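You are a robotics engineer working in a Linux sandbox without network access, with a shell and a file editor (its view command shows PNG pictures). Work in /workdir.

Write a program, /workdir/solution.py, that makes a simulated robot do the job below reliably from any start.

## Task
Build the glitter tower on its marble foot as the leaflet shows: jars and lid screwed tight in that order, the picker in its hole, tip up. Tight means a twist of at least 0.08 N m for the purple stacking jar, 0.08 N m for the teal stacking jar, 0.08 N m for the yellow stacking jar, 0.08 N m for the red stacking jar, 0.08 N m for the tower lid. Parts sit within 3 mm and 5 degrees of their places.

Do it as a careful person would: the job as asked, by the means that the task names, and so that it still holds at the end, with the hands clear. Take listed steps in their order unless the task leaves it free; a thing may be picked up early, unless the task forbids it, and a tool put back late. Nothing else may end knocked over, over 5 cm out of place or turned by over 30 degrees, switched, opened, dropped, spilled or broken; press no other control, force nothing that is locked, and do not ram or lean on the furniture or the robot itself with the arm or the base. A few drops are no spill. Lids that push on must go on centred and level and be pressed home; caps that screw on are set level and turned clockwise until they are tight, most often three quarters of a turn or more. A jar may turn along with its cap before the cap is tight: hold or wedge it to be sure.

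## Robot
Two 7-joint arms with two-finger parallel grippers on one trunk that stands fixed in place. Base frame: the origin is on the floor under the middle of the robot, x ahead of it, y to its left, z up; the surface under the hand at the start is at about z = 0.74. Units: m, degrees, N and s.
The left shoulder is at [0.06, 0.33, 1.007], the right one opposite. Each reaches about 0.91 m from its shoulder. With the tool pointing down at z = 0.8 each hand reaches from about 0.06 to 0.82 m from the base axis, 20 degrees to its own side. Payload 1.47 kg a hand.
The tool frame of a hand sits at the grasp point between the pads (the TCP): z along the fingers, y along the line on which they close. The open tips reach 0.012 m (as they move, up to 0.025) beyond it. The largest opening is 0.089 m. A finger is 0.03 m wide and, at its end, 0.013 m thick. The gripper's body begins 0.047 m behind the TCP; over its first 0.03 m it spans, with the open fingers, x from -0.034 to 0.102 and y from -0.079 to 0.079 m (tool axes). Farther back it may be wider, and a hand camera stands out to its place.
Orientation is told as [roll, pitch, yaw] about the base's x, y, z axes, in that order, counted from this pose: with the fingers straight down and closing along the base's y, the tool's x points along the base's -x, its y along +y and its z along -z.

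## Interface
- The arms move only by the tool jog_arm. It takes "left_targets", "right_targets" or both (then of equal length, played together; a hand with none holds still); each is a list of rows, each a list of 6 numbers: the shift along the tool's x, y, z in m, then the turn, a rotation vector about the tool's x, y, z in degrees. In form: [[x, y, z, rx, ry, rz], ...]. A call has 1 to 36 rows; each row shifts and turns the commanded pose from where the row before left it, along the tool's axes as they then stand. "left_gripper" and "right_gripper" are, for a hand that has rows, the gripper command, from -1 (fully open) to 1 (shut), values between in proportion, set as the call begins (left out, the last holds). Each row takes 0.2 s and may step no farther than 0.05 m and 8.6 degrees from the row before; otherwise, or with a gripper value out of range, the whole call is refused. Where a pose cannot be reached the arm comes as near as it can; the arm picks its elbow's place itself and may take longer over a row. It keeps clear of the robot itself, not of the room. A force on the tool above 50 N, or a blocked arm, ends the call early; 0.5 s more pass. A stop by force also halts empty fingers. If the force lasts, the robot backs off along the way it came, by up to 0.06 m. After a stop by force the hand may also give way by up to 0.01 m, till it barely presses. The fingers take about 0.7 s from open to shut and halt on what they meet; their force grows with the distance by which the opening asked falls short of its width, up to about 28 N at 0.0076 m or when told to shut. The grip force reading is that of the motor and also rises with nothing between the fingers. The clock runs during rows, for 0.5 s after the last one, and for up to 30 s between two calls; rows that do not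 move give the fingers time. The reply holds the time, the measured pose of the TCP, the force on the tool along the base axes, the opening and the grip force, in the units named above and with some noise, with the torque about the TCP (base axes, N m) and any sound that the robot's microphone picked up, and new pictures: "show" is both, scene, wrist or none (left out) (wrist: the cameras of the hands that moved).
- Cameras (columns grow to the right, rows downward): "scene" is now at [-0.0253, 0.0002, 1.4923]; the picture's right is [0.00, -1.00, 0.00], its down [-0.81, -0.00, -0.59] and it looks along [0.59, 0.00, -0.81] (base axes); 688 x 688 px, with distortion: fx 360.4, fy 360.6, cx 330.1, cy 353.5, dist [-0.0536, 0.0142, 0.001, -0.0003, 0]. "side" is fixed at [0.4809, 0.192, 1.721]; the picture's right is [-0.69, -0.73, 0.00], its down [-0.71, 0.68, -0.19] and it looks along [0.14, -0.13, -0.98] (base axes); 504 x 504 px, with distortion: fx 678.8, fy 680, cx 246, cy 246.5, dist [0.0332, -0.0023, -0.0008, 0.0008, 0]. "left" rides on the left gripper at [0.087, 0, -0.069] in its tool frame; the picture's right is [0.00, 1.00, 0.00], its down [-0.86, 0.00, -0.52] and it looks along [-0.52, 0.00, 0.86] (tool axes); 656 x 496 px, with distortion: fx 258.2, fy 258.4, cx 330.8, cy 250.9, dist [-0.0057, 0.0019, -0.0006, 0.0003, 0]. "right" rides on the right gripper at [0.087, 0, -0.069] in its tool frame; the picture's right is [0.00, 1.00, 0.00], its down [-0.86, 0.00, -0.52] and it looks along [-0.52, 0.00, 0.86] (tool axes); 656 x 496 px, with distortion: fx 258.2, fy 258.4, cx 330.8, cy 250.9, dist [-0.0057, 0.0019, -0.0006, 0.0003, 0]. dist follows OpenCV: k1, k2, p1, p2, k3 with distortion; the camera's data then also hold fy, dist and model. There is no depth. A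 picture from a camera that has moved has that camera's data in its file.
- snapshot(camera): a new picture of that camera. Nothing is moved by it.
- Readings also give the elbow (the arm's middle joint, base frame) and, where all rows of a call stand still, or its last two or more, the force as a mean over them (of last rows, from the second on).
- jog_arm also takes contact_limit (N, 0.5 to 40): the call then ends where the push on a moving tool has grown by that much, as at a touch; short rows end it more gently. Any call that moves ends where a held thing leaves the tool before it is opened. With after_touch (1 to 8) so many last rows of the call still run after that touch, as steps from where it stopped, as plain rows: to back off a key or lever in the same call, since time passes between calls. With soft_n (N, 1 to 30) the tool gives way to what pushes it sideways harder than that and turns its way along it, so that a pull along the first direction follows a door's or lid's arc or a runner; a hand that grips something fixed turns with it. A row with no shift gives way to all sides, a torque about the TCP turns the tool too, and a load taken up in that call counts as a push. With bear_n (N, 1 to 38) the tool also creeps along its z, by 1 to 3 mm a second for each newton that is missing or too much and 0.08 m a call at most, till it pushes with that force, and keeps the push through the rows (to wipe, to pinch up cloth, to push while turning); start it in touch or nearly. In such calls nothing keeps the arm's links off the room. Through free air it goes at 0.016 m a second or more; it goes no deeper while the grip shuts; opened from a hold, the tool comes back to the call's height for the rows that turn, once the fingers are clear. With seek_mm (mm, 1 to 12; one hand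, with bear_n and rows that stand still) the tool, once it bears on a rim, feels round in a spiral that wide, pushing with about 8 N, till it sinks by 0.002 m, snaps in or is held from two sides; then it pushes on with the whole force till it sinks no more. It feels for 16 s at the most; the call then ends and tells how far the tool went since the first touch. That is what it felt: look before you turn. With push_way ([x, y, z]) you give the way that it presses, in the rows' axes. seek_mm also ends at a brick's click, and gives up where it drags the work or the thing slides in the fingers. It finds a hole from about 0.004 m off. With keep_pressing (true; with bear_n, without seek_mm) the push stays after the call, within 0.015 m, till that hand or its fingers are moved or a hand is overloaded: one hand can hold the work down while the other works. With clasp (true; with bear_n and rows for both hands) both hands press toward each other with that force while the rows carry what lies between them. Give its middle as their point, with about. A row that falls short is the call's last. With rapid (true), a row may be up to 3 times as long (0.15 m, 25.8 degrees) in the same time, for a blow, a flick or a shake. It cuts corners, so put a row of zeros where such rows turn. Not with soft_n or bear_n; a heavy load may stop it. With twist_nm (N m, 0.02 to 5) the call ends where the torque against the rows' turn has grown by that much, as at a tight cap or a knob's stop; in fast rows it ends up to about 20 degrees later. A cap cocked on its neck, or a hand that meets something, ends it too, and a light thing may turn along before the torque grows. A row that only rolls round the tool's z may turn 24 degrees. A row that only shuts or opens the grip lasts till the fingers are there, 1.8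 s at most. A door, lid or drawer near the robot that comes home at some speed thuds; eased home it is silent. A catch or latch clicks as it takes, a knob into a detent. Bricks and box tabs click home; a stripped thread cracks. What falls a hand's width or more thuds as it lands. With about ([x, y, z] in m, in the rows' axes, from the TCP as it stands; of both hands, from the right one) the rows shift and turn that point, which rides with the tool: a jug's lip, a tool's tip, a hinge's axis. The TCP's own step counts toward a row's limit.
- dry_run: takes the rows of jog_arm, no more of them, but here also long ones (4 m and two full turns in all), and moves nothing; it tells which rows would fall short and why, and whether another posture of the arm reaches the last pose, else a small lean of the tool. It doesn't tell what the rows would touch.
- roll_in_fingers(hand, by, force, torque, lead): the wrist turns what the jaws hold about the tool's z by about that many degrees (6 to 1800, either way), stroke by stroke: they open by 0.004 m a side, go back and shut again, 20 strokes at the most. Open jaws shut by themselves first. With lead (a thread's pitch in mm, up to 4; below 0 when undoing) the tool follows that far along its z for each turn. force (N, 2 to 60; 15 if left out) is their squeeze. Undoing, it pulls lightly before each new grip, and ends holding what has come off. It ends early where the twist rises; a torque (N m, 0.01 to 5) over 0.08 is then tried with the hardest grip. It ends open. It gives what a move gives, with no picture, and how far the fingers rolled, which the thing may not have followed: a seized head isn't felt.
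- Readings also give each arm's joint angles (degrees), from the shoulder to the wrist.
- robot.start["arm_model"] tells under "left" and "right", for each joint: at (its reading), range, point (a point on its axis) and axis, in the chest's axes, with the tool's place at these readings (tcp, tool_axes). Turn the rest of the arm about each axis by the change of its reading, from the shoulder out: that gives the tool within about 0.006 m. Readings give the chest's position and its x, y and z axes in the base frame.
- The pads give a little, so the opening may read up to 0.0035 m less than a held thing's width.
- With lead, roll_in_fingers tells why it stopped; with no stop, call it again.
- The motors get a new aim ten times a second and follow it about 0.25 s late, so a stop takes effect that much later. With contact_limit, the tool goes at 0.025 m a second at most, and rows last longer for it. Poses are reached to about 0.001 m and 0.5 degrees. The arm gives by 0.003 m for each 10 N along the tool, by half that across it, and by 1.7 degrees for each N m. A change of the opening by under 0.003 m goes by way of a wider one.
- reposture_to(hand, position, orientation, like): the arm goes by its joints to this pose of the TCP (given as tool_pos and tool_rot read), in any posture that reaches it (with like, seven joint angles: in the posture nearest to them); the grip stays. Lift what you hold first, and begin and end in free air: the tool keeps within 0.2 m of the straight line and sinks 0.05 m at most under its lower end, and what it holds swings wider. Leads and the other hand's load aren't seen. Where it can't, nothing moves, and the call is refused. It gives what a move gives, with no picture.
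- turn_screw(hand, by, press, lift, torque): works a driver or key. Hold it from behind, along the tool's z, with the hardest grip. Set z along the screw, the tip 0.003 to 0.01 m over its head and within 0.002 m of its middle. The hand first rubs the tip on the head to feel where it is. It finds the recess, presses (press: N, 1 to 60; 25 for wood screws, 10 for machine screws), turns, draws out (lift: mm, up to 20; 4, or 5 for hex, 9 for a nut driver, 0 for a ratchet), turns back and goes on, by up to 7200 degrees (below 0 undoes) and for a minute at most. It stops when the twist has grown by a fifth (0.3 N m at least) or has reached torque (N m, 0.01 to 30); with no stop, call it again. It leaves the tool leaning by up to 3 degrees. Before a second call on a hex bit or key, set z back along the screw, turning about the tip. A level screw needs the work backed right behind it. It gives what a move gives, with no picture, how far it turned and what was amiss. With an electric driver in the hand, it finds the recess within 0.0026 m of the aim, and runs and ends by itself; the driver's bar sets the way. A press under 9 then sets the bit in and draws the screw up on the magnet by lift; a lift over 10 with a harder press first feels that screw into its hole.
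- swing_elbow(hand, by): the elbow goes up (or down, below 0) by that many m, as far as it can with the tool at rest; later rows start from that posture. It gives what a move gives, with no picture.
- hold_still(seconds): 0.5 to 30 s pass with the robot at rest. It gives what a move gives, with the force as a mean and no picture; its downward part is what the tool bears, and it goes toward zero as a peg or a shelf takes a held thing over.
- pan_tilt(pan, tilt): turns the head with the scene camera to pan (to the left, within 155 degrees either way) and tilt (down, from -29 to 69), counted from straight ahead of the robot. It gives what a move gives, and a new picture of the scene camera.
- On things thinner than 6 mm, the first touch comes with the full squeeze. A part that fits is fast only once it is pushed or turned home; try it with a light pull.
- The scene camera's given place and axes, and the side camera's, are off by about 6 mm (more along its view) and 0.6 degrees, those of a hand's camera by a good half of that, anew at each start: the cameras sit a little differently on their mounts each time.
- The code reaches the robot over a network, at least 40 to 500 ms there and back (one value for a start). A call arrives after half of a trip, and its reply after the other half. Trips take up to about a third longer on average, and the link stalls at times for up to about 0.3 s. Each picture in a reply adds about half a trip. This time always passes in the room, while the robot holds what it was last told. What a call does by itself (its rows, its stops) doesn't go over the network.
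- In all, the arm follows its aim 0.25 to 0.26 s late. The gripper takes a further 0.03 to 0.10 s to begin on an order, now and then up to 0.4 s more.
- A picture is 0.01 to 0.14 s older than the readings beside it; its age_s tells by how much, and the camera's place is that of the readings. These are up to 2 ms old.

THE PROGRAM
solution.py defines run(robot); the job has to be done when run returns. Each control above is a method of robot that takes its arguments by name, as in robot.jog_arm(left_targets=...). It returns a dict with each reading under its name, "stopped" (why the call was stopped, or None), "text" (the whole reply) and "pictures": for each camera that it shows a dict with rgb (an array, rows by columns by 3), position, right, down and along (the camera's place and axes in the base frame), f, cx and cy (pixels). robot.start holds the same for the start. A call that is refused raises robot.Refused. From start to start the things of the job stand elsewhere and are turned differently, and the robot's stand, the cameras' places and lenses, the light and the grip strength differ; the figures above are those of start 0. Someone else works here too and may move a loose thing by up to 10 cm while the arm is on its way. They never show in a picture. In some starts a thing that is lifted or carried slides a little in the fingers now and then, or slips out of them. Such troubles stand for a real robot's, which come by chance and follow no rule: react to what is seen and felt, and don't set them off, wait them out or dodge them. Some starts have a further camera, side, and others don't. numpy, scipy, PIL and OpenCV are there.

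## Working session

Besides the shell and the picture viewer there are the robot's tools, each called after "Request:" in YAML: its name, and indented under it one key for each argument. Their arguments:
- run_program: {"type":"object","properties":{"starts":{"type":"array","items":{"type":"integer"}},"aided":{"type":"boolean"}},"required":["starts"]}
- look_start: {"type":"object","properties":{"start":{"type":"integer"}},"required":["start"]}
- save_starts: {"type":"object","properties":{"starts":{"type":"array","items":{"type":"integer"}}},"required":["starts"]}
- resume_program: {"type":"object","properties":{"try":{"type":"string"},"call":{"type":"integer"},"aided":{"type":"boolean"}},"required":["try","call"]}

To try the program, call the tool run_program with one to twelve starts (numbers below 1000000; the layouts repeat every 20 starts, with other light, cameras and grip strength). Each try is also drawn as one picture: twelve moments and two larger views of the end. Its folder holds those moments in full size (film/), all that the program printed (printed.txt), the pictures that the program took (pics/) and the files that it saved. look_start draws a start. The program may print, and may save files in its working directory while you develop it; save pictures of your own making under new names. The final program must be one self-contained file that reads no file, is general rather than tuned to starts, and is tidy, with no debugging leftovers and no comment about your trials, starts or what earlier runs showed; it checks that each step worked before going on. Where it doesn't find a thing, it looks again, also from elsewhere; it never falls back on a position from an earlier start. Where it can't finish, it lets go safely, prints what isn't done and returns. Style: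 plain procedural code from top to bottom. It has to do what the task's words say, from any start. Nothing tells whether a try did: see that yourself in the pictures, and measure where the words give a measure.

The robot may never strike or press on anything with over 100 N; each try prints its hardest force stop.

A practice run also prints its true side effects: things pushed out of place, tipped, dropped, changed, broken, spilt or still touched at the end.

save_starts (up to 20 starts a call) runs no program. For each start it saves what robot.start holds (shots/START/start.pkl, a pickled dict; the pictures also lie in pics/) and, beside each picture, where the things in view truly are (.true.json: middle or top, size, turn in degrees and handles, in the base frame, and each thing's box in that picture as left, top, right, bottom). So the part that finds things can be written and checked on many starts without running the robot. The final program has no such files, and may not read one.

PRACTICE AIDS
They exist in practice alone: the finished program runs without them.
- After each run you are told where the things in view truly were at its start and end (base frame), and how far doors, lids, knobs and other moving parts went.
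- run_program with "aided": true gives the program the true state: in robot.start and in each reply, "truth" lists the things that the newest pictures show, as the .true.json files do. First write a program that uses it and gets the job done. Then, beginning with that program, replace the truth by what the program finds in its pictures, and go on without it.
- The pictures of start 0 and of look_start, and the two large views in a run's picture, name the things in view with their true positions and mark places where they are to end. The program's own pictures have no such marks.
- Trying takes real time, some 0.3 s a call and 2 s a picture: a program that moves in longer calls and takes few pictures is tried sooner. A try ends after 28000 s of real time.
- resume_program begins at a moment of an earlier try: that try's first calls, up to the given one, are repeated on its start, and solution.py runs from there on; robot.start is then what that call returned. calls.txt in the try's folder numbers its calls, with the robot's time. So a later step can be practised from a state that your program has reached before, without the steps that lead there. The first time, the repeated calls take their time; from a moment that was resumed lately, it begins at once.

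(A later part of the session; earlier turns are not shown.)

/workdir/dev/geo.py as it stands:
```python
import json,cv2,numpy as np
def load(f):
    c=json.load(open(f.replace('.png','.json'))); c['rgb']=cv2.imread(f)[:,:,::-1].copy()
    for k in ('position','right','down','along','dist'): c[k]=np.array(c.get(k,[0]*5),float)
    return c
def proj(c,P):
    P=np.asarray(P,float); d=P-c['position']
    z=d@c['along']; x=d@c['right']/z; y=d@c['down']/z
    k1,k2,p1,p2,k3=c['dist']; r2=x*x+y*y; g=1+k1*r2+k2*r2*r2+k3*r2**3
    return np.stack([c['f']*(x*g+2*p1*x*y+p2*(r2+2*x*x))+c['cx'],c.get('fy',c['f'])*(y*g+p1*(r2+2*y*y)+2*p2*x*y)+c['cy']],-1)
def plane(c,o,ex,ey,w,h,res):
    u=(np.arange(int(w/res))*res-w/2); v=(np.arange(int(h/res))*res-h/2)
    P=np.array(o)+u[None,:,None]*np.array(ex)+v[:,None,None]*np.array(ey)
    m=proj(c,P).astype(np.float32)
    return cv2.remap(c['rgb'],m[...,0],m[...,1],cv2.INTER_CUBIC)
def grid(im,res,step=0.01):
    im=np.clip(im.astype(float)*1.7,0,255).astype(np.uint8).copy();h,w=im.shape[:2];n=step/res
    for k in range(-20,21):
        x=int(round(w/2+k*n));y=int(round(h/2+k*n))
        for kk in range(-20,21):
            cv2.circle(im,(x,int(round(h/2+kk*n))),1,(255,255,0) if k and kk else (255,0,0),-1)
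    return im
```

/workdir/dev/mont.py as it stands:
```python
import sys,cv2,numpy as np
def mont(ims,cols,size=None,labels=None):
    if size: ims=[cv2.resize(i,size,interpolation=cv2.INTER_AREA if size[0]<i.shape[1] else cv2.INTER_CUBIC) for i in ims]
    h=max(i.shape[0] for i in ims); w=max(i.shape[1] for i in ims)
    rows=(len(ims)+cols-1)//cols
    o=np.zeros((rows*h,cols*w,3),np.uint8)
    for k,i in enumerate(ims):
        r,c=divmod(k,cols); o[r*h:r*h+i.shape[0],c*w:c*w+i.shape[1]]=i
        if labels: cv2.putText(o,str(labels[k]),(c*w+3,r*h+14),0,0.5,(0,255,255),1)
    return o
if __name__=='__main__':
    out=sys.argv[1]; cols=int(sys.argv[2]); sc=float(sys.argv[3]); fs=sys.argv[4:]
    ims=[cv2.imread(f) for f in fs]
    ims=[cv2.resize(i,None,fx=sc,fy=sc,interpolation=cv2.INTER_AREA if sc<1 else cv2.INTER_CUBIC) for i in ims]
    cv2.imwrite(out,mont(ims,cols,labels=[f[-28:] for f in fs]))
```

```bash
cd /workdir && sed -n 1120,1440p solution.py
```

```text
    twist(degrees, bear_n=8, twist_nm=0.3)
    return (start - tool("left")[2]) / degrees > 0.45 * THREAD_DEPTH / THREAD_TURN and loaded("left")


def thread_takes(stroke):
    """Turn the held part on the neck, part of the way back and on again. If it doesn't follow the thread, turn it free."""
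    turned_on = 0
    for degrees in (stroke, -stroke / 2, stroke / 2):
        turned_on += degrees
        if not sinks_by_thread(degrees):
            twist(-turned_on - 20, bear_n=8, twist_nm=0.3)
            jog("left", STILL * 4, bear_n=1)
            return False
    return True


def set_on(held):
    """Carry the held part over, and lower it into the socket or start it on the top jar's thread. Gives whether that worked."""
    level, gripped = len(built), look("left")
    for turn in (180, 215, 145, 250, 110):
        axis = on_foot(SOCKET_X)
        if not built and foot_excess() > 0:
            return False
        first, last = turning_range(axis, seat(level) + held[2]) if built else [bearing("left", axis) + turn] * 2
        if travel("left", [*axis, tower_top(level) + held[2] + 0.05, 0, 0, first]) or not holding("left", 2 * RADIUS):
            return False
        view = look("left")
        if has_slid(gripped, view):
            return False
        if not find_axis(view) or gap(on_foot(SOCKET_X), axis) > 0.008:
            continue
        rim = tower_top(level) + held[2]
        pose = np.array([*on_foot(SOCKET_X), rim + 0.005, 0, 0, first])
        pose[:2] -= (tool_axes(pose) @ held)[:2]
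        if move("left", pose, 0.006, contact_limit=5) or not holding("left", 2 * RADIUS):
            return False
        view = look("left")
        if has_slid(gripped, view):
            return False
        if built:
            return feel_in(pose, 0.0013, rim - 0.009, 3, lambda: thread_takes(first - last))
        place = fit_foot(view, parts["foot"])
        if place is not None and gap(place, parts["foot"]) < 0.006:
            return feel_in(pose, 0.0017, rim - 0.015, 6, lambda: tool("left")[2] < rim - 0.0055)
    return False


def start_where_it_fell(name):
    """If the part has slipped out right over its place and stands there, grip it again. Gives whether it is in or started."""
    axis, base = on_foot(SOCKET_X), seat(len(built)) + THREAD_DEPTH * bool(built)
    if loaded("left") or gap(tool("left"), axis) > 0.03:
        return False
    z = base + finger_drop(0) + tips_above_bottom(name)
    first, last = turning_range(axis, z)
    travel("left", [*axis, z + 0.06, 0, 0, first], JAR_OPENING)
    place = fit_round(look("left"), name, axis, base)
    if place is None or gap(place, axis) > (0.004 if built else 0.008):
        return False
    held = grasp("left", name, np.array([*place[:2], z, 0, 0, first]), base)
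    return held is not None and (thread_takes(first - last) if built else set_on(held))


def press(force):
    """Push down on the held part, in steps that don't overshoot, and keep the hand from drifting sideways as it does."""
    start = tool("left")
    for _ in range(6):
        missing = force - state["left_contact_force"][2]
        if missing < 2 or tool("left")[2] < start[2] - 0.002:
            return
        shift = np.r_[0.7 * (start - tool("left"))[:2], -missing / 2800] @ tool_axes(start)
        jog("left", [[*map(float, shift / 3), 0, 0, 0]] * 3 + STILL * 2)


def screw_down(name):
    """Run the started part down its thread, then tighten it. The push on it keeps the tower from turning along."""
    axis, z = on_foot(SOCKET_X), seat(len(built)) + finger_drop(0) + tips_above_bottom(name)
    first, last = turning_range(axis, z)
    done, push = first - last, 17 if name == "lid" else 22
    for _ in range(10):
        release("left", JAR_OPENING)
        roll("left", -yaw_change("left", [*axis, 0, 0, 0, first]))
        move("left", [*axis, z + 0.001 + THREAD_DEPTH * max(0, 1 - done / THREAD_TURN), 0, 0, first])
        grip("left", 0)
        if not holding("left", 2 * RADIUS):
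            break
        if done < THREAD_TURN:
            twist(first - last, bear_n=8, twist_nm=0.3)
        else:
            press(push)
            tight = twist(first - last, twist_nm=TIGHT)
            # Fingers that have slid down onto the jar below would feel its drag instead of the thread.
            slid = tool("left")[2] < z - tips_above_bottom(name) + 0.0005
            if tight and not slid:
                return
            push = np.clip(push + (-3 if slid else 2), 13, 24)
        done += first - last
    release("left", JAR_OPENING)
    raise Stuck(f"the {name} part did not get tight")


def check_top():
    """Make sure that the last part stands where it belongs."""
    for turn in (None, 120, 240, 60):
        axis = on_foot(SOCKET_X)
        yaw = aim("left")[5] if turn is None else bearing("left", axis) + turn
        travel("left", [*axis, tower_top(len(built)) + 0.07, 0, 0, yaw])
        if find_axis(look("left")):
            return
    raise Stuck(f"the {built[-1]} part is not on the tower")


def make_takeable(name, level):
    """See that the left hand will be able to take a part from above when the tower has so many levels; gives the pose."""
    for _ in range(8):
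        pose, room = grasp_pose("left", name, [0], level)
        if room > 0.003:
            return pose
        bring_near(name)
    raise Stuck(f"the {name} part could not be brought within reach")


def add_level(name):
    """Put a jar or the lid on top of what is built, tighten it and check it."""
    for _ in range(12):
        if not built:
            bring_foot_near()
        held = take("left", name, make_takeable(name, len(built)))
        if held is None:
            continue
        if set_on(held) or start_where_it_fell(name):
            if built:
                screw_down(name)
            release("left", JAR_OPENING)
            built.append(name)
            check_top()
            return
        refused = loaded("left")
        put_aside("left", name, 0)
        if refused and not built:
            search("foot", parts["foot"])
    raise Stuck(f"the {name} part could not be set on")


# ---------------------------------------------------------------- the picker
def pinch_picker(hand, pose):
    """Go down to a pose, or nearly, and close the hand; gives whether it holds the picker."""
    if not move(hand, pose, 0.004, contact_limit=5) or tool(hand)[2] < pose[2] + 0.006:
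        grip(hand, 0)
        if holding(hand, 2 * PICKER_RADIUS):
            parts.pop("picker", None)
            return True
        grip(hand, PICKER_OPENING)
    fumbles.append(pose)
    return False


def relay_picker(middle, half):
    """Take the picker across its shaft in any way that has room, and lay it where the right hand can take it.

    Gives where to look for it next.
    """
    shape, best = gripper_points(PICKER_OPENING), (-np.inf, None, None)
    heading, shifts = np.degrees(np.arctan2(half[1], half[0])), np.linspace(-1, 1, 9)
    for hand, pitch, askew, flip, shift, depth in product(SIDE, range(-30, 46, 15), (0, -20, 20), (0, 180), shifts, (0.001, 0.003, 0.007)):
        pose, point = np.array([0, 0, 0, 0, pitch, heading + flip + askew], float), middle + shift * half
        pose[:2] = (point - tool_axes(pose) @ [-0.012 * np.sign(pitch), 0, 0.024])[:2]
        pose[2] = max(point[2] - depth, TABLE + 0.0015) + finger_drop(pitch)
        if abs(wrist_roll(hand, pose)) > (40 if pitch > 25 else 160) or stretch(hand, at_height(pose, pose[2] + 0.04)) > 0.638:
            continue
        room = clearance(at_height(pose, pose[2] + 0.008), shape, "picker")
        merit = min(room, 0.008) + 0.5 * depth + 0.2 * point[2] - 0.002 * abs(shift) - 0.00005 * (abs(pitch) + abs(askew)) - 0.01 * fumbled(pose)
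        if merit > best[0] and clearance(pose, shape, "picker") > 0.001:
            best = (merit, hand, pose)
    _, hand, pose = best
    if hand is None:
        raise Stuck("the picker can't be reached")
    if travel(hand, at_height(pose, pose[2] + 0.04), PICKER_OPENING) or not pinch_picker(hand, pose):
        return middle
    upright = abs(half[2]) > 2 * np.hypot(half[0], half[1])
    return put_down(hand, PITCH_RANGE[1] if upright else pose[4], "right", 0.09)


def picker_pose():
    """The right hand's pose across the picker's shaft, with the camera toward its butt."""
    place = parts["picker"]
    pose = np.array([*(place[:2] + 0.04 * unit(place[2])), max(place[3] + 0.017, TABLE + 0.0255), 0, 0, np.degrees(place[2])])
    pose[5] += wrist_roll("right", pose) - np.clip(wrist_roll("right", pose), -165, 165)
    return pose


def take_picker():
    """Pick the picker up in the right hand. Gives how far ahead of the TCP it lies, or None."""
    pose, (_, _, heading, z) = picker_pose(), parts["picker"]
    cramped = clearance(pose, gripper_points(PICKER_OPENING), "picker") < 0.002
    if cramped or fumbled(pose) or stretch("right", at_height(pose, pose[2] + 0.04)) > 0.641:
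        between_posts = z == PICKER_HEIGHTS[0] and not fumbled(pose)
        search("picker", relay_picker(lift(pose[:2], z), lift((0.01 if between_posts else 0.035) * unit(heading), 0)))
        return None
    if travel("right", at_height(pose, pose[2] + 0.04), PICKER_OPENING):
        return None
    if "picker" in observe(look("right")):
        if miss("right", at_height(picker_pose(), pose[2] + 0.04)) > 0.004:
            return None
        if pinch_picker("right", picker_pose()):
            return tool("right")[2] - z
    search("picker", pose)
    return None


def hand_over(reach):
    """Pass the picker, which lies so far ahead of the right TCP, to the left hand, butt forward along the fingers.

    Gives whether the left hand holds it.
    """
    offer = np.array([0.5, -0.02, 1.0, 0, -45, 90])
    if rise("right") or move("right", np.r_[offer[:3], aim("right")[3:]]):
        return False
    reposture("right", offer, [34, 5, -12, 125, 55, 51, 76])
    if not holding("right", 2 * PICKER_RADIUS):
        return False
    pose = tool("right")
    tipward, ahead = -tool_axes(pose)[:, 0], tool_axes(pose)[:, 2]
    meet = np.array([*(pose[:3] + reach * ahead + 0.046 * tipward), 45, 0, 180])
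    grip("left", 0.04)
    reposture("left", meet + np.r_[0.07 * tipward, 0, 0, 0], [40, 5, -10, 120, 55, 48, -5])
    move("left", meet, 0.004, contact_limit=5)
    grip("left", 0)
    grip("right", 0.04)
    move("right", aim("right") - np.r_[0.06 * ahead, 0, 0, 0])
    park("right")
    return holding("left", 2 * PICKER_RADIUS)


def insert_picker():
    """Lower the picker into its hole, with the hand's thin side toward the tower. Gives whether it went in."""
    pose = np.array([*on_foot(HOLE_X), FOOT_TOP + 0.11, 0, 0, np.degrees(parts["foot"][2]) + 180])
    pose[5] += np.clip(wrist_roll("left", pose), -150, 150) - wrist_roll("left", pose)
    if move("left", [*aim("left")[:2], 1.03, 0, 0, 180]) or travel("left", at_height(pose, 1.03)) or move("left", pose):
        return False
    for shift in (0.008, -0.008, 0):
        hole = find_hole(look("left"))
        if hole is not None:
            break
        move("left", pose + np.r_[shift * tool_axes(pose)[:, 1], 0, 0, 0])
    else:
        return False
    axis = on_foot(SOCKET_X)
    heading = np.arctan2(*(hole - axis)[::-1])
    parts["foot"] = np.r_[axis - SOCKET_X * unit(heading), heading]
    # A touch on the foot beside the hole tells how far the picker sticks out of the fingers.
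    pose[:2] = hole
    move("left", pose + np.r_[0.012 * tool_axes(pose)[:, 1], 0, 0, 0])
    if not lower("left", FOOT_TOP + 0.06, 3, 0.002) or not loaded("left"):
        return False
    rim = tool("left")[2]
    move("left", at_height(aim("left"), rim + 0.003))
    return feel_in(at_height(pose, rim + 0.003), 0.0015, rim - 0.024, 4, lambda: tool("left")[2] < rim - 0.008)


def picker_stands():
    """Whether the picker's shaft is seen rising from the hole."""
    move("left", at_height(aim("left"), 0.93))
    view, across = look("left"), on_foot(HOLE_X) + np.outer(np.linspace(-0.004, 0.004, 5), tool_axes(aim("left"))[:2, 1])
    shaft = lift(np.tile(across, (8, 1, 1)), FOOT_TOP + np.linspace(0.02, 0.05, 8)[:, None])
    return sample(view, colour_mask(view, "picker"), shaft).max(1).mean() > 0.6


def stand_picker():
    """Take the picker, turn it tip up by way of the other hand and stand it in its hole."""
    for _ in range(14):
        reach = take_picker()
        if reach is None:
            continue
        if hand_over(reach) and any(loaded("left") and insert_picker() for _ in range(2)):
            release("left", PICKER_OPENING)
        if not loaded("left") and gap(tool("left"), on_foot(HOLE_X)) < 0.02 and picker_stands():
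            return
        hand = "left" if loaded("left") or parked("right") else "right"
        spot = put_down(hand, PITCH_RANGE[1] if hand == "left" else 0, "right", 0.09) if loaded(hand) else tool(hand)
        check_top()
        search("picker", spot)
    raise Stuck("the picker is not in its hole")


# ---------------------------------------------------------------- the job
def build():
    bring_foot_near()
    for level, name in enumerate(STACK):
        make_takeable(name, level)
    for name in STACK:
        add_level(name)
    stand_picker()


def let_go():
    """Put down what the hands still hold and take them clear."""
    for hand in sorted(SIDE, key=loaded, reverse=True):
        if loaded(hand) and gap(tool(hand), on_foot(SOCKET_X)) < 0.01 and tool(hand)[2] < tower_top(len(built)) + 0.04:
            release(hand, JAR_OPENING)
        elif loaded(hand):
            put_down(hand, PITCH_RANGE[1] if hand == "left" and built == STACK else 0)
        park(hand)


def run(given_robot):
    global robot
    robot = given_robot
    for store in (state, parts, built, aims, mounts, fumbles, table_rgb, maps):
        store.clear()
    state.update(robot.start)
    try:
        survey()
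        build()
        print("Done: the tower is screwed together and the picker stands in its hole.")
    except Exception as reason:  # whatever ends the job early, the hands must still let go
        print(f"Not done: {', '.join(STACK[len(built):] + ['picker'])} not in place ({type(reason).__name__}: {reason}).")
    let_go()
```

```bash
cd /workdir && ls runs/040_start4015 && for s in $(seq 4012 4023); do echo "== $s"; cat runs/040_start$s/printed.txt; ls runs/040_start$s/pics | wc -l; done; head -30 runs/040_start4015/calls.txt; sed -n 1,80p dev/runs.py
```

```text
calls.txt
film
film.png
pics
printed.txt
solution.py
== 4012
Done: the tower is screwed together and the picker stands in its hole.
124
== 4013
Done: the tower is screwed together and the picker stands in its hole.
112
== 4014
Done: the tower is screwed together and the picker stands in its hole.
112
== 4015
Done: the tower is screwed together and the picker stands in its hole.
160
== 4016
Done: the tower is screwed together and the picker stands in its hole.
128
== 4017
Done: the tower is screwed together and the picker stands in its hole.
132
== 4018
Done: the tower is screwed together and the picker stands in its hole.
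122
== 4019
Done: the tower is screwed together and the picker stands in its hole.
132
== 4020
Done: the tower is screwed together and the picker stands in its hole.
152
== 4021
Done: the tower is screwed together and the picker stands in its hole.
132
== 4022
Done: the tower is screwed together and the picker stands in its hole.
130
== 4023
Done: the tower is screwed together and the picker stands in its hole.
126
1 3.5 s reposture_to
2 4.3 s jog_arm
3 7.6 s reposture_to
4 8.8 s pan_tilt
5 13.4 s reposture_to
6 15.1 s jog_arm
7 15.2 s snapshot
8 16.9 s jog_arm
9 18.9 s jog_arm
10 19.0 s snapshot
11 21.3 s jog_arm
12 22.5 s jog_arm
13 22.6 s snapshot
14 24.4 s jog_arm
15 25.8 s jog_arm
16 25.9 s snapshot
17 27.6 s jog_arm
18 30.8 s reposture_to
19 34.5 s reposture_to
20 36.9 s jog_arm
21 37.0 s snapshot
22 38.7 s jog_arm
23 40.1 s jog_arm
24 40.2 s snapshot
25 41.8 s jog_arm
26 43.0 s jog_arm
27 43.1 s snapshot
28 44.8 s jog_arm
29 46.8 s jog_arm
30 46.9 s snapshot
import glob,re,pickle,sys,json,cv2,numpy as np
sys.path.insert(0,'/workdir/dev')
from geo import load
import main as m
from mont import mont
def rdir(p): return sorted(glob.glob('/workdir/runs/'+p+'*'),key=len)[0]+'/'
def pics(p):
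    R=rdir(p); fs=[f for f in sorted(glob.glob(R+'pics/*.png'),key=lambda f:int(f.split('/')[-1].split('_')[0])) if '/000_' not in f]
    calls=[int(re.search(r'#(\d+)',l).group(1)) for l in open(R+'trace.txt') if re.search(r'#\d+ +(snap|pan_) ',l)]
    return dict(zip(calls,fs))
def restore(p,call=10**9):
    R=rdir(p); fs=sorted(glob.glob(R+'state_*.pkl'),key=lambda f:int(f.split('_')[-1][:-4]))
    if not fs:
        for n in ('parts','built','aims','mounts','table_rgb','maps'): getattr(m,n).clear()
        l=[x for x in open(R+'trace.txt') if '= mounts' in x][0]
        m.mounts.update({k:np.r_[np.array(v[:3])/1000,np.radians(v[3:])] for k,v in eval(l.split('= mounts')[1]).items()})
        for c in sorted(pics(p))[:9]: m.observe(view(p,c))
        return
    f=([f for f in fs if int(f.split('_')[-1][:-4])<=call] or fs[:1])[-1]
    for n,v in pickle.load(open(f,'rb')).items():
        s=getattr(m,n); s.clear(); (s.extend if isinstance(v,list) else s.update)(v)
def view(p,call):
    f=pics(p)[call]; v=m.make_view(f.split('_')[-1][:-4],load(f)); v['file']=f; return v
def px(v,P):
    H,W=v['white'].shape; U,V=np.meshgrid(np.arange(W,dtype=np.float32),np.arange(H,dtype=np.float32))
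    P=np.atleast_2d(P); return np.stack([m.sample(v,U,P[None])[0],m.sample(v,V,P[None])[0]],-1)
def crop(v,P,r=70,k=4,marks=(),gain=1.3):
    rgb=cv2.copyMakeBorder(cv2.imread(v['file']),r,r,r,r,0).astype(np.float32); c=px(v,P)[0].astype(int)
    im=cv2.resize(np.clip(rgb[c[1]:c[1]+2*r,c[0]:c[0]+2*r]*gain,0,255).astype(np.uint8),None,fx=k,fy=k,interpolation=cv2.INTER_CUBIC)
    for pts,col in marks:
        for q in px(v,pts): cv2.circle(im,tuple(((q-c+r+.5)*k).astype(int).tolist()),1,col,-1)
    return im
```

View /workdir/runs/040_start4015/film.png

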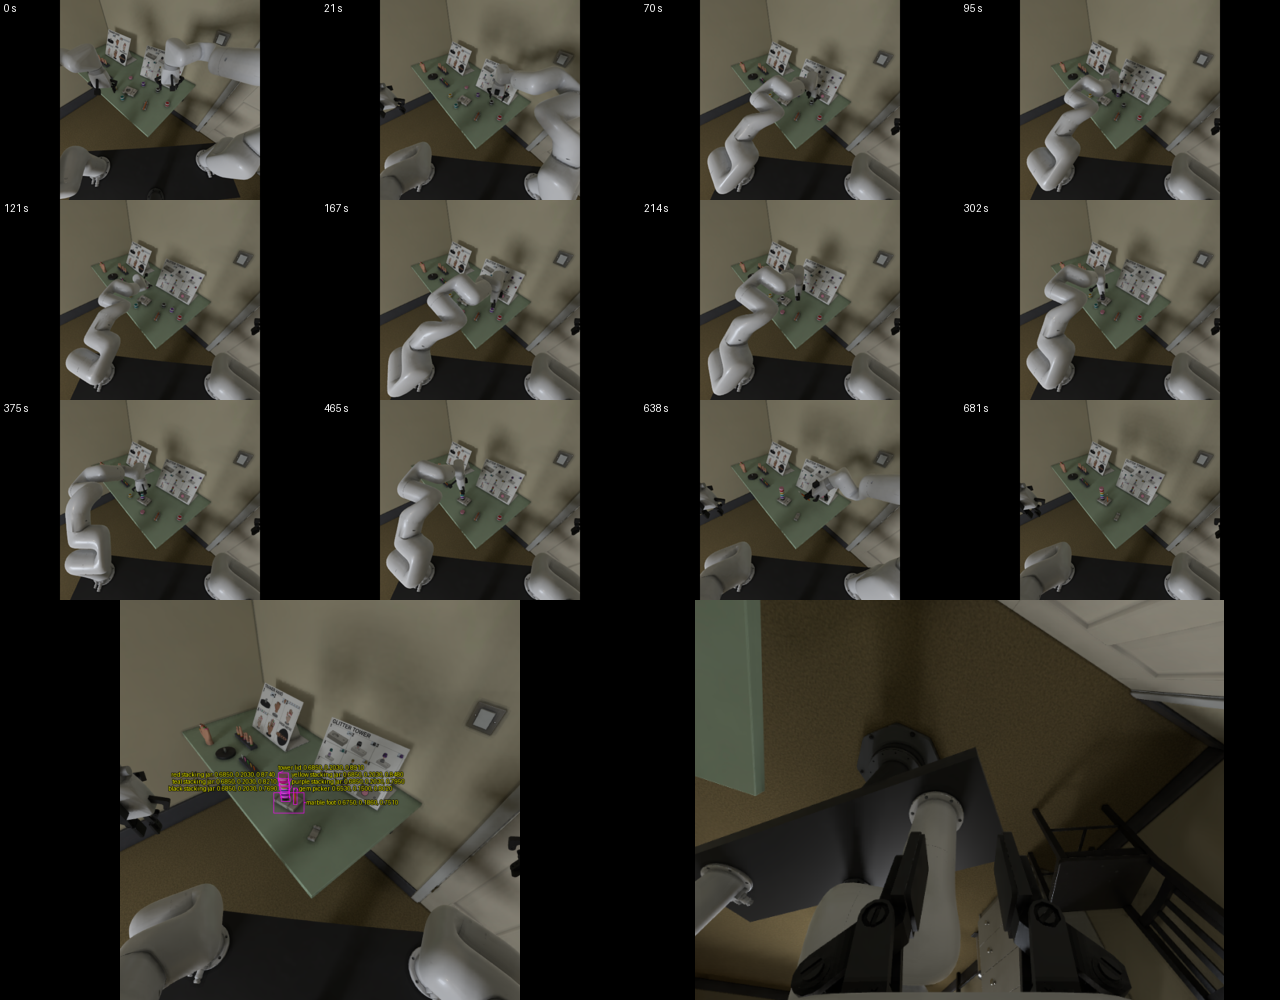

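```bash
cd /workdir && cmp solution.py runs/040_start4012/solution.py && cat > /tmp/meas.py <<'E'
import numpy as np
# start: foot xy yaw, stack xy, picker xy, foot at start
D={4012:(.659,.269,163,.678,.263,.618,.282),4013:(.534,.098,-25,.516,.106,.572,.080),4014:(.579,.118,-47,.566,.132,.608,.087),
4015:(.675,.186,-121,.685,.203,.653,.150),4016:(.654,.086,148,.671,.075,.618,.108),4017:(.579,.028,110,.586,.009,.564,.068),
4018:(.488,.047,-104,.494,.067,.478,.007),4019:(.519,.194,-29,.502,.203,.556,.173),4020:(.587,.036,108,.593,.016,.574,.076),
4021:(.651,.267,-94,.653,.287,.648,.226),4022:(.584,-.011,-171,.605,-.008,.542,-.018),4023:(.561,.029,128,.573,.012,.535,.062)}
for s,(x,y,a,sx,sy,px,py) in D.items():
    u=np.array([np.cos(np.radians(a)),np.sin(np.radians(a))]); f=np.array([x,y])
    print(s,'stack off %.1f mm, picker off %.1f mm'%(1e3*np.linalg.norm(f-.02*u-[sx,sy]),1e3*np.linalg.norm(f+.042*u-[px,py])))
E
python /tmp/meas.py; ls runs/040_start4015/pics | head -20; cat runs/040_start4015/pics/$(ls runs/040_start4015/pics | grep json | tail -1)
```

```text
4012 stack off 0.2 mm, picker off 1.1 mm
4013 stack off 0.5 mm, picker off 0.3 mm
4014 stack off 0.9 mm, picker off 0.5 mm
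4015 stack off 0.3 mm, picker off 0.4 mm
4016 stack off 0.4 mm, picker off 0.5 mm
4017 stack off 0.3 mm, picker off 0.8 mm
4018 stack off 1.3 mm, picker off 0.8 mm
4019 stack off 0.9 mm, picker off 0.7 mm
4020 stack off 1.0 mm, picker off 0.1 mm
4021 stack off 0.6 mm, picker off 0.9 mm
4022 stack off 1.3 mm, picker off 0.7 mm
4023 stack off 1.3 mm, picker off 0.2 mm
000_left.json
000_left.png
000_right.json
000_right.png
000_scene.json
000_scene.png
000_side.json
000_side.png
005_scene.json
005_scene.png
009_right.json
009_right.png
012_right.json
012_right.png
016_right.json
016_right.png
019_right.json
019_right.png
026_left.json
026_left.png
{"position": [0.6086, 0.0763, 0.9975], "right": [-0.8636, 0.5041, -0.0004], "down": [0.4305, 0.7379, 0.5197], "along": [0.2623, 0.4487, -0.8544], "f": 258.2, "cx": 330.8, "cy": 250.9, "fy": 258.4, "dist": [-0.0057, 0.0019, -0.0006, 0.0003, 0], "model": "radial", "age_s": 0.016}
```

```bash
cd /workdir && cat > dev/seq.py <<'E'
import glob,json,sys,numpy as np
def seq(s):
    R=f'/workdir/runs/040_start{s}/'; out=[]
    for f in sorted(glob.glob(R+'pics/*.json'),key=lambda f:int(f.split('/')[-1].split('_')[0])):
        n,cam=f.split('/')[-1][:-5].split('_')
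        if int(n)==0 or cam=='scene': 
            if int(n): out.append((int(n),'scene',None,0,f))
            continue
        j=json.load(open(f)); y=np.array(j['right']); d=np.array(j['down']); a=np.array(j['along'])
        x=-0.857*d-0.516*a; z=-0.516*d+0.857*a
        tcp=np.array(j['position'])-0.087*x+0.069*z
        out.append((int(n),cam,tcp,np.degrees(np.arccos(min(1,-z[2]/np.linalg.norm(z)))),f))
    return out
if __name__=='__main__':
    for s in sys.argv[1:]:
        print('==',s); line=[]; last=None
        for n,cam,t,p,f in seq(s)[9:]:
            if t is None: line.append(f'[{n} scene]'); continue
            if last is not None and np.linalg.norm(t[:2]-last[:2])<0.008 and cam==lc: line[-1]+=f',{t[2]*1000:.0f}'
            else: line.append(f'{n}{cam[0].upper()}({t[0]*100:.0f},{t[1]*100:.0f}){"p%.0f"%p if p>3 else ""}:{t[2]*1000:.0f}')
            last,lc=t,cam
        print(' '.join(line))
E
python dev/seq.py $(seq 4012 4023)
```

```text
== 4012
41L(77,2)p35:817,807 59L(58,-18)p10:815,805 77L(87,19)p35:815,804 94L(71,11):820,809,774 104L(68,26):846,801,854 117L(65,3):813,803,769 128L(68,26):864,819,881 163L(51,-12):814,803,768 174L(68,26):889,844,906 207L(56,20):814,803,768 217L(68,26):916 226L(65,13):813,802,768 237L(68,26):916,870,933 270L(50,6):813,803,768 280L(68,26):941,896,959 312L(72,39):811,802,767 323L(68,26):966,922,966 357R(58,-6):814 375L(62,28):871,929
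== 4013
41L(69,-1)p20:817,807 59L(90,25)p45:814,805 77L(67,35):819,809,775 87L(52,11):847,802,855 101L(75,26):813,804,768 112L(52,11):863,819,880 146L(66,5):814,803,769 157L(52,10):889,845,907 191L(61,-3):813,804,769 202L(52,11):918,871,933 233L(66,20):812,802,769 244L(52,11):942,897,959 275L(61,28):811,801,767 286L(52,11):967,922,967 318R(44,-3):814 336L(57,8):871,930
== 4014
40L(65,-9)p10:822,810 58L(77,21)p10:816,806 76L(59,-3):819,810,773 86L(57,13):845,799,853 100L(71,13):814,803,770 112L(57,13):865,820,881 146L(48,10):813,804,768 157L(57,13):890,843,906 191L(67,3):812,804,768 202L(57,13):916,872,935 235L(72,32):812,804,771 245L(57,13):942,899,960 278L(69,23):812,802,767 289L(57,13):967,921,968 323R(49,-9):814 341L(61,9):871,929
== 4015
42L(67,-7)p10:822,810 60L(76,6)p15:817,806 78L(87,20)p40:814,806 95L(63,-0):819,810,774 106L(68,20):845,800,855 119L(58,-8):813,803,769 131L(64,20):950 135L(71,10):950 139L(59,7):947 143L(61,-6):812,803,768 154L(68,20):864 162L(64,5):812,802,767 173L(68,20):862 181L(64,5):813,803,768 192L(68,20):862,818,881 224L(60,25):811 228L(63,30):811 233L(64,32):813,802,768 246L(63,33):951 250L(74,25):951 253L(62,19):949 257L(65,31):812,803,768 268L(69,20):889,845,908 299L(72,34):813,802,768 310L(69,20):914,869,933 344L(51,-14):814,803,768 355L(69,20):941,896,959 388L(54,18):809,801,767 398L(68,20):965,921,968 432R(49,5):815 450L(65,15):873,929
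== 4016
42L(69,7)p20:808 50L(66,8)p19:847 54L(78,1)p25:816,806 72L(83,11)p30:816,805 89L(52,-7):820,808,774 100L(67,8):845,800,854 114L(46,4):813,803,768 125L(67,8):863,820,881 160L(38,-19):812,803,768 171L(67,7):890,844,907 205L(70,19):814,803,768 216L(67,7):915,870,932 252L(63,-6):814 255L(64,2):948 258L(63,-6):949 262L(56,-10):949 266L(64,-12)p20:815,806 281L(59,-8):813,804,768 292L(67,8):942,898,959 325L(72,28):810,802,767 335L(67,8):968,922,967 371R(49,-19):817 389L(62,11):871,928
== 4017
41L(54,16):951 46L(62,4):950 49L(48,3):950 54L(68,3):948 59L(70,8):950 62L(72,14):949 67L(65,-19)p25:824,812 85L(64,-10)p10:817,806 102L(53,-25)p20:814,808 121L(82,3)p35:816,806 137L(46,-20):819,809,774 147L(59,1):847,802,853 161L(39,-13):814,803,769 172L(59,1):866,820,881 205L(70,11):812,802,766 216L(58,1):888,843,909 256L(48,-9):817,803,767 267L(59,1):915,869,933 301L(70,20):812,803,768 312L(59,1):943,896,958 345L(63,15):813,802,766 356L(59,1):965,922,967 390R(54,-16):815 408L(56,7):871,930
== 4018
42L(56,-22)p15:822,811 60L(81,15)p20:815,808 78L(50,-16):820,810,773 88L(49,7):845,802,853 102L(56,-9):814 107L(61,-10):813 113L(63,-10)p5:814,806 130L(55,-11):814,803,768 141L(49,7):863,818,881 175L(62,13):813,802,768 186L(49,6):891,843,905 218L(61,-4):812,803,769 229L(49,7):916,872,932 260L(70,17):813,803,768 271L(49,6):942,896,957 303L(60,22):811,802,766 314L(49,6):966,920,967 347R(37,-12):815 349R(36,-11):815 367L(48,0):870,929
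== 4019
42L(79,7)p25:817,807 60L(46,2):818,808,773 71L(50,20):844,800,853 84L(71,19):812,803,767 96L(50,20):862 107L(53,7):814,803,767 119L(50,20):862,817,880 152L(59,-2):812,803,767 163L(50,20):888,844,906 195L(65,26):812,802,767 205L(50,20):913,869,932 239L(62,6):812,802,768 249L(50,20):941 258L(45,8):814,803,768 268L(50,20):942 276L(48,7):812,802,768 286L(50,20):942,897,958 318L(67,10):810,801,766 329L(50,20):965,921,967 362R(54,-9):816 380L(56,17):870,928
== 4020
41L(67,-5)p15:820 46L(71,1)p15:821 51L(72,3)p15:822,813 68L(82,19)p25:815,803 86L(68,10):818,809,774 96L(59,2):846,800,854 110L(57,21):813,802,767 122L(59,2):861,818,880 159L(46,-4):813,803,768 170L(59,2):889,845,907 204L(67,20):812,803,767 214L(60,2):914 222L(54,16):812,803,766 233L(59,2):916,869,932 266L(41,2):813,803,769 276L(59,2):943 284L(67,12):813,803,768 296L(65,19):950 301L(71,10):949 305L(61,6):950 309L(69,10):815,805,767 321L(59,1):941 330L(67,12):813,803,769 341L(59,2):945,897,960 374L(72,28):811,801,766 384L(60,1):966,921,966 419R(55,-9):815 437L(58,7):872,928
== 4021
40L(55,16):949 43L(62,4):949 48L(48,4):950 52L(73,16):949 55L(74,23):950 59L(75,29):948 64L(80,31)p15:817,806 78L(69,32):949 81L(74,40):949 86L(67,46):949 91L(83,21)p25:817,805 108L(63,11):820,809,774 118L(65,28):845,802,855 132L(72,39):813,802,769 144L(65,29):863,817,880 179L(66,3):814 183L(68,8):812 185L(68,9):803,768 194L(65,29):889,845,907 229L(55,-11):813,803,767 239L(65,29):915,871,932 274L(44,2):812,803,767 285L(65,29):940,896,960 316L(51,18):810,801,766 327L(65,29):967,920,968 360R(56,-1):815 378L(65,23):873,929
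== 4022
41L(65,-14)p15:817 46L(70,-13)p30:818 51L(72,-13)p35:817,808 69L(40,1):820,809,775 80L(60,-1):847,802,854 93L(64,11):813,804,769 104L(60,-1):863,818,881 139L(57,-17):813,804,768 150L(60,-1):889,845,907 184L(52,15):813,803,768 195L(60,-1):915,870,932 228L(46,-6):813,803,769 239L(60,-1):943 247L(61,13):812,803,768 257L(60,-1):941,897 268L(58,13):814,804,768 279L(60,-1):942,897,958 311L(71,15):813,802,767 322L(60,-1):968,921,967 355R(43,-16):815 373L(54,-2):871,929
== 4023
43L(55,16):950 46L(62,4):950 50L(48,4):951 55L(75,7)p15:822,811 70L(71,21):819,810,774 81L(58,1):847,801,854 96L(74,33):815,804,767 107L(57,1):862,816,880 142L(46,16):814,804,769 153L(57,1):891,846,906 189L(65,-4):812,803,768 200L(57,1):915,872,933 235L(39,-8):814,803,768 247L(57,1):945,897,959 280L(70,13):810,802,767 292L(68,20):951 296L(71,11):949 300L(64,7):950 304L(73,9):810,801,767 315L(57,1):964,922,966 350R(47,-11):815 368L(53,6):872,931
```

```bash
cd /workdir && cat > dev/seqm.py <<'E'
import sys,cv2,numpy as np
sys.path.insert(0,'dev')
from seq import seq
def sheet(rows,out):
    R=[]
    for s,ns in rows:
        S={n:(c,f) for n,c,t,p,f in seq(s)}; keys=sorted(S); T=[]
        for n in ns:
            if isinstance(n,tuple): n=keys[keys.index(n[0])+n[1]]
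            im=cv2.imread(S[n][1][:-4]+'png'); im=np.clip(im[110:430,170:490]*1.35,0,255).astype(np.uint8)
            im=cv2.resize(im,(280,280)); cv2.putText(im,f'{s} #{n}',(4,16),0,.55,(0,255,255),2); T.append(im)
        while len(T)<5: T.append(np.zeros_like(T[0]))
        R.append(np.hstack(T))
    cv2.imwrite(out,np.vstack(R))
sheet([(4015,[(119,1),(119,2),131,139,143]),(4015,[(233,1),(233,2),246,253,257]),(4020,[(284,1),(284,2),296,305,309]),(4023,[(280,1),(280,2),292,300,304]),(4021,[64,(64,1),78,86,132])],'v/final_a.png')
sheet([(4012,[(207,2),217,226]),(4015,[(143,2),154,(162,2),173]),(4019,[(84,2),96,(239,2),249,268]),(4020,[(204,2),214,(266,2),276,321]),(4022,[(228,2),239,(247,2),257,(257,1)])],'v/final_b.png')
E
python dev/seqm.py
```

```text
(no output)
```

View /workdir/v/final_a.png

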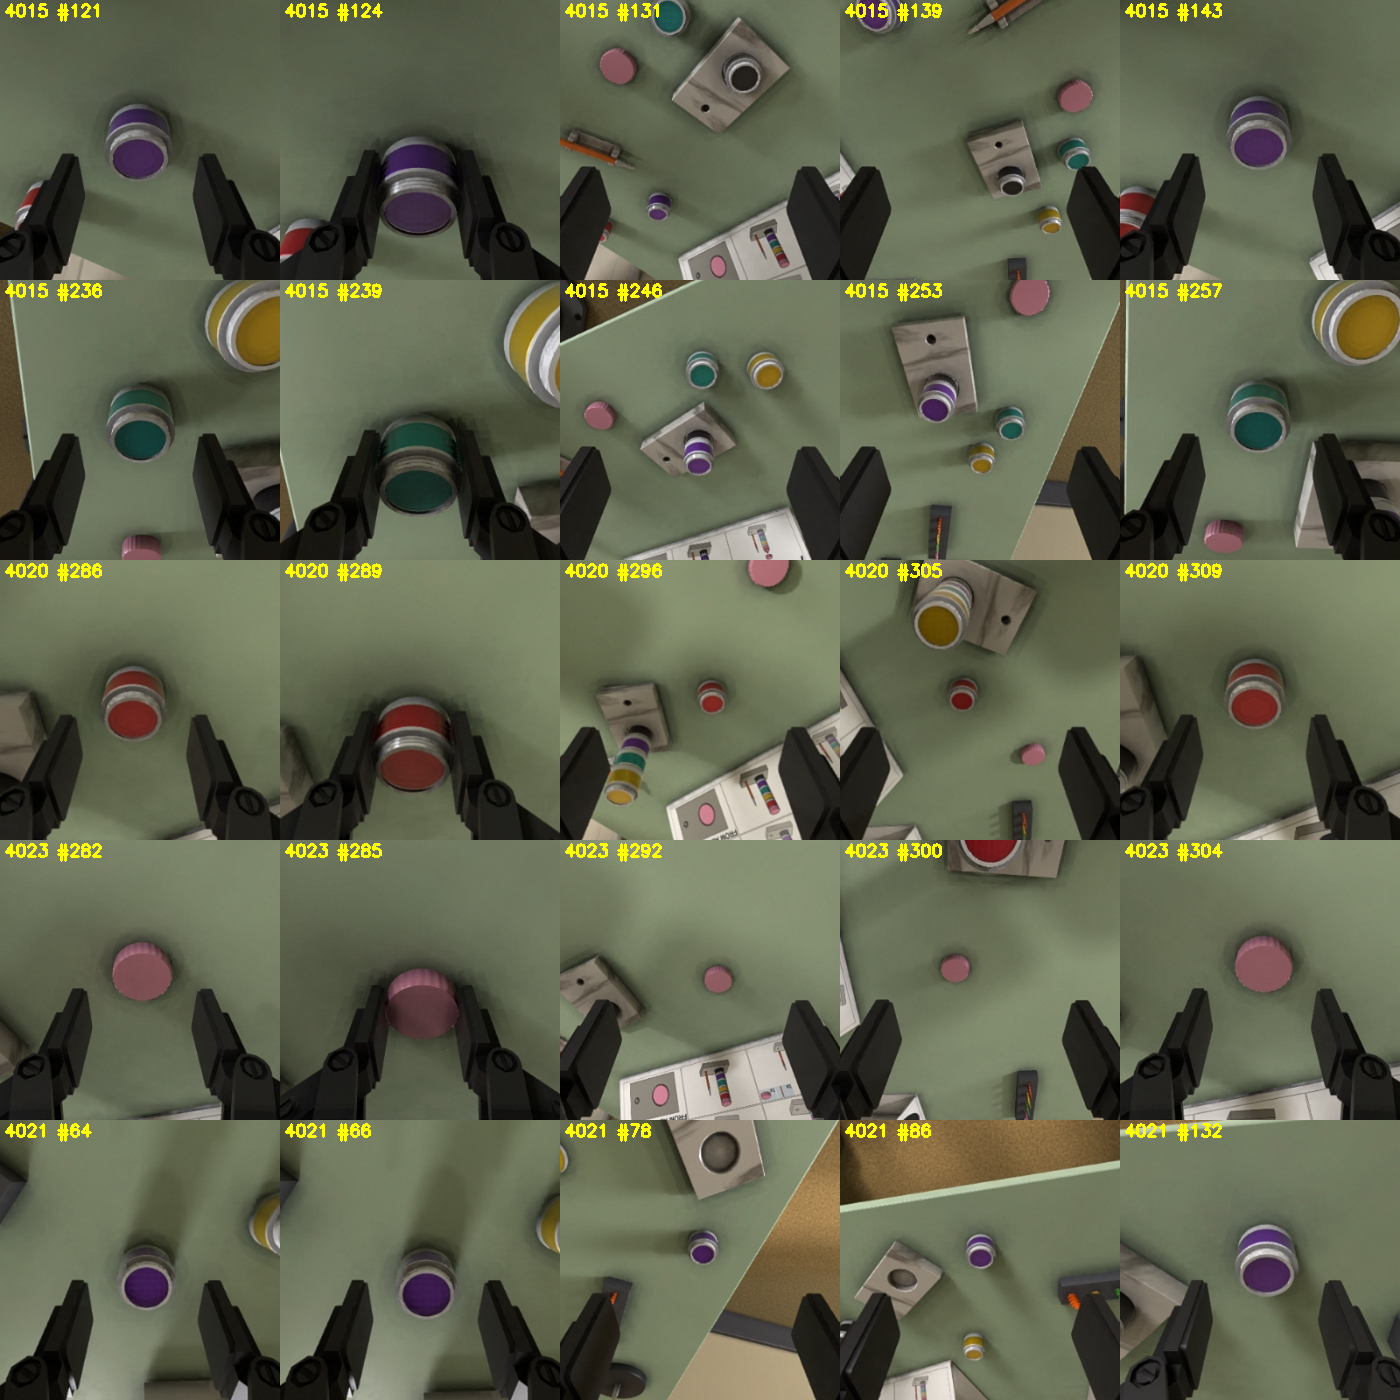

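View /workdir/v/final_b.png

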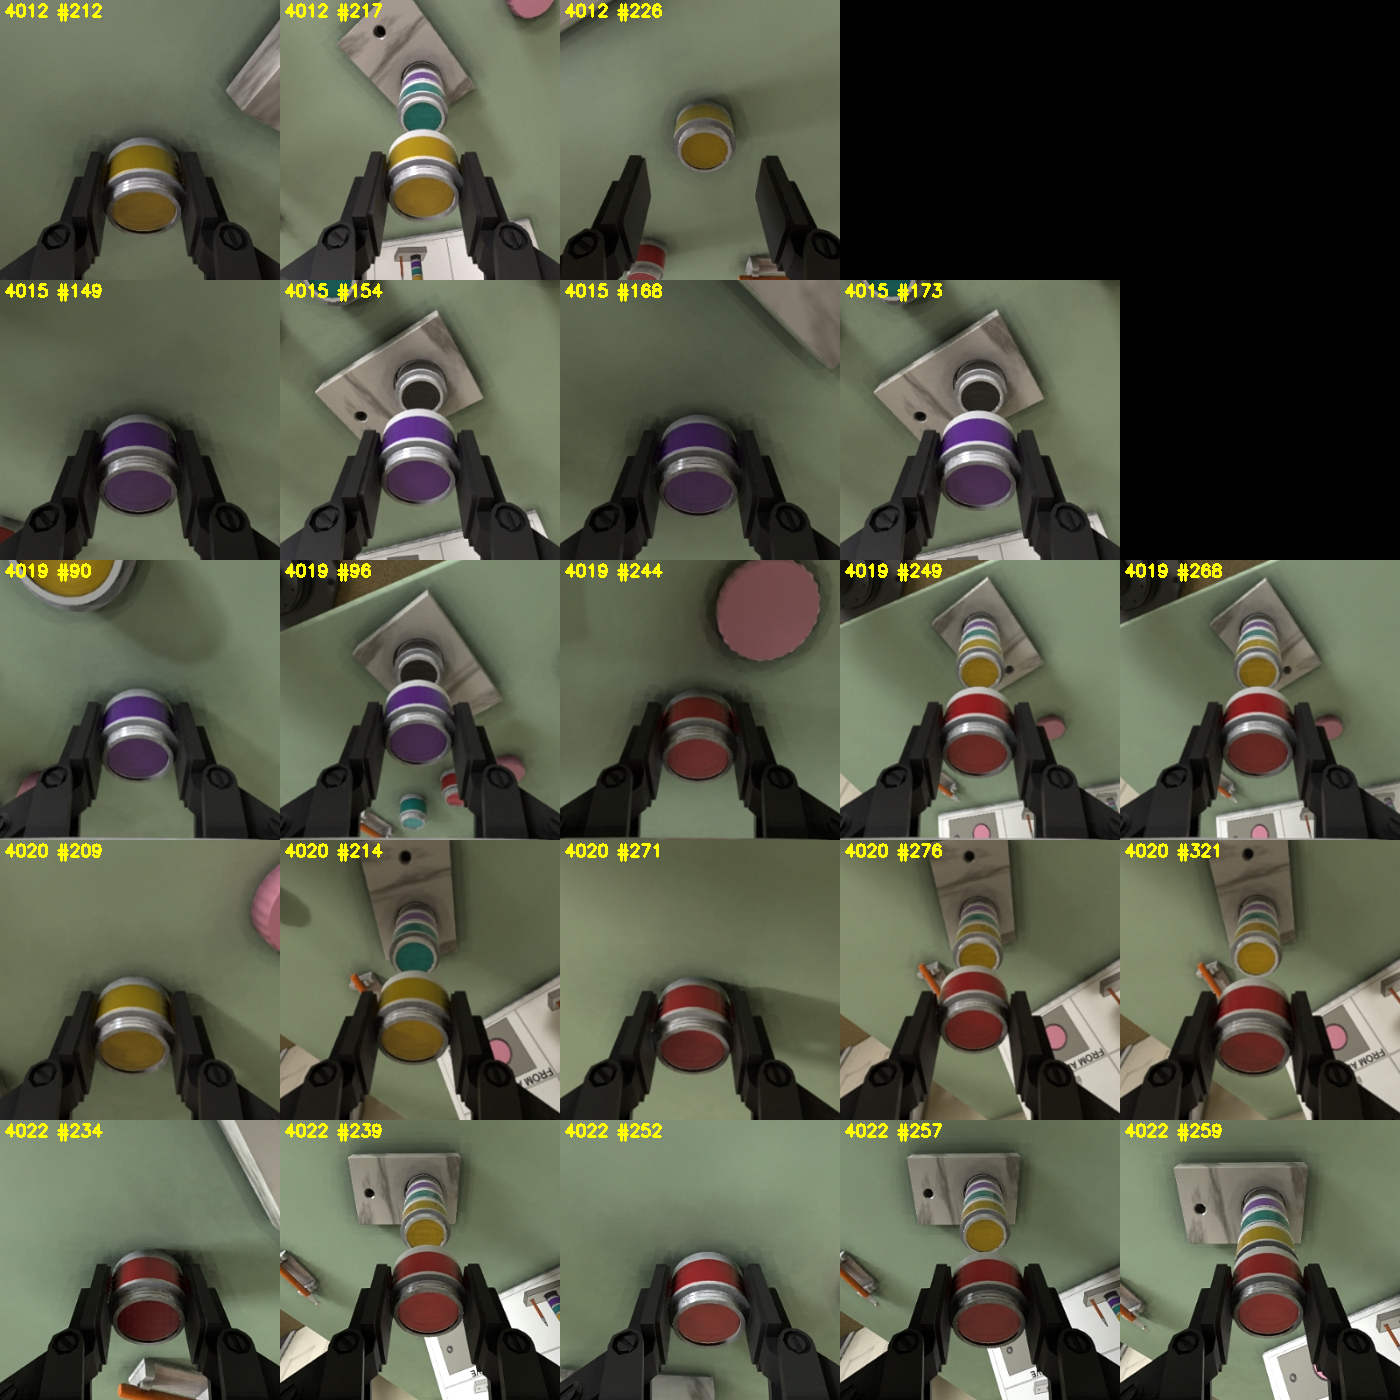

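```bash
cd /workdir && sed -n 64,79p runs/040_start4021/calls.txt | tr '\n' ';'; echo; sed -n 91,108p runs/040_start4021/calls.txt | tr '\n' ';'; echo; cat > /tmp/e.py <<'E'
import sys,cv2,numpy as np
sys.path.insert(0,'/workdir/dev')
from seq import seq
T=[]
for s in range(4012,4024):
    n,c,t,p,f=seq(s)[-1]
    im=cv2.imread(f[:-4]+'png'); im=np.clip(im[130:430,180:480]*1.4,0,255).astype(np.uint8)
    im=cv2.resize(im,(360,360),interpolation=cv2.INTER_CUBIC); cv2.putText(im,f'{s}',(4,18),0,.6,(0,255,255),2); T.append(im)
cv2.imwrite('/workdir/v/final_c.png',np.vstack([np.hstack(T[i:i+4]) for i in (0,4,8)]))
E
python /tmp/e.py; cmp solution.py dev/main.py && grep -nE "truth|open\(|pickle|imwrite|import " solution.py
```

```text
64 115.6 s jog_arm;65 117.0 s jog_arm;66 117.1 s snapshot;67 119.1 s jog_arm;68 120.6 s jog_arm;69 121.4 s jog_arm;70 121.6 s snapshot;71 125.5 s jog_arm;72 128.3 s jog_arm;73 129.4 s jog_arm;74 129.5 s snapshot;75 131.9 s jog_arm;76 132.0 s snapshot;77 134.6 s jog_arm;78 136.2 s jog_arm;79 139.4 s jog_arm;
91 160.2 s jog_arm;92 161.8 s jog_arm;93 162.0 s snapshot;94 163.4 s jog_arm;95 165.4 s jog_arm;96 167.0 s jog_arm;97 167.2 s snapshot;98 171.1 s jog_arm;99 171.2 s snapshot;100 172.2 s jog_arm;101 176.0 s jog_arm;102 177.5 s jog_arm;103 178.9 s jog_arm;104 180.2 s jog_arm;105 180.3 s snapshot;106 182.6 s jog_arm;107 184.4 s jog_arm;108 185.5 s jog_arm;
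5:from itertools import combinations, product
7:import cv2
8:import numpy as np
9:from scipy import ndimage
10:from scipy.optimize import least_squares
11:from scipy.spatial.transform import Rotation
```

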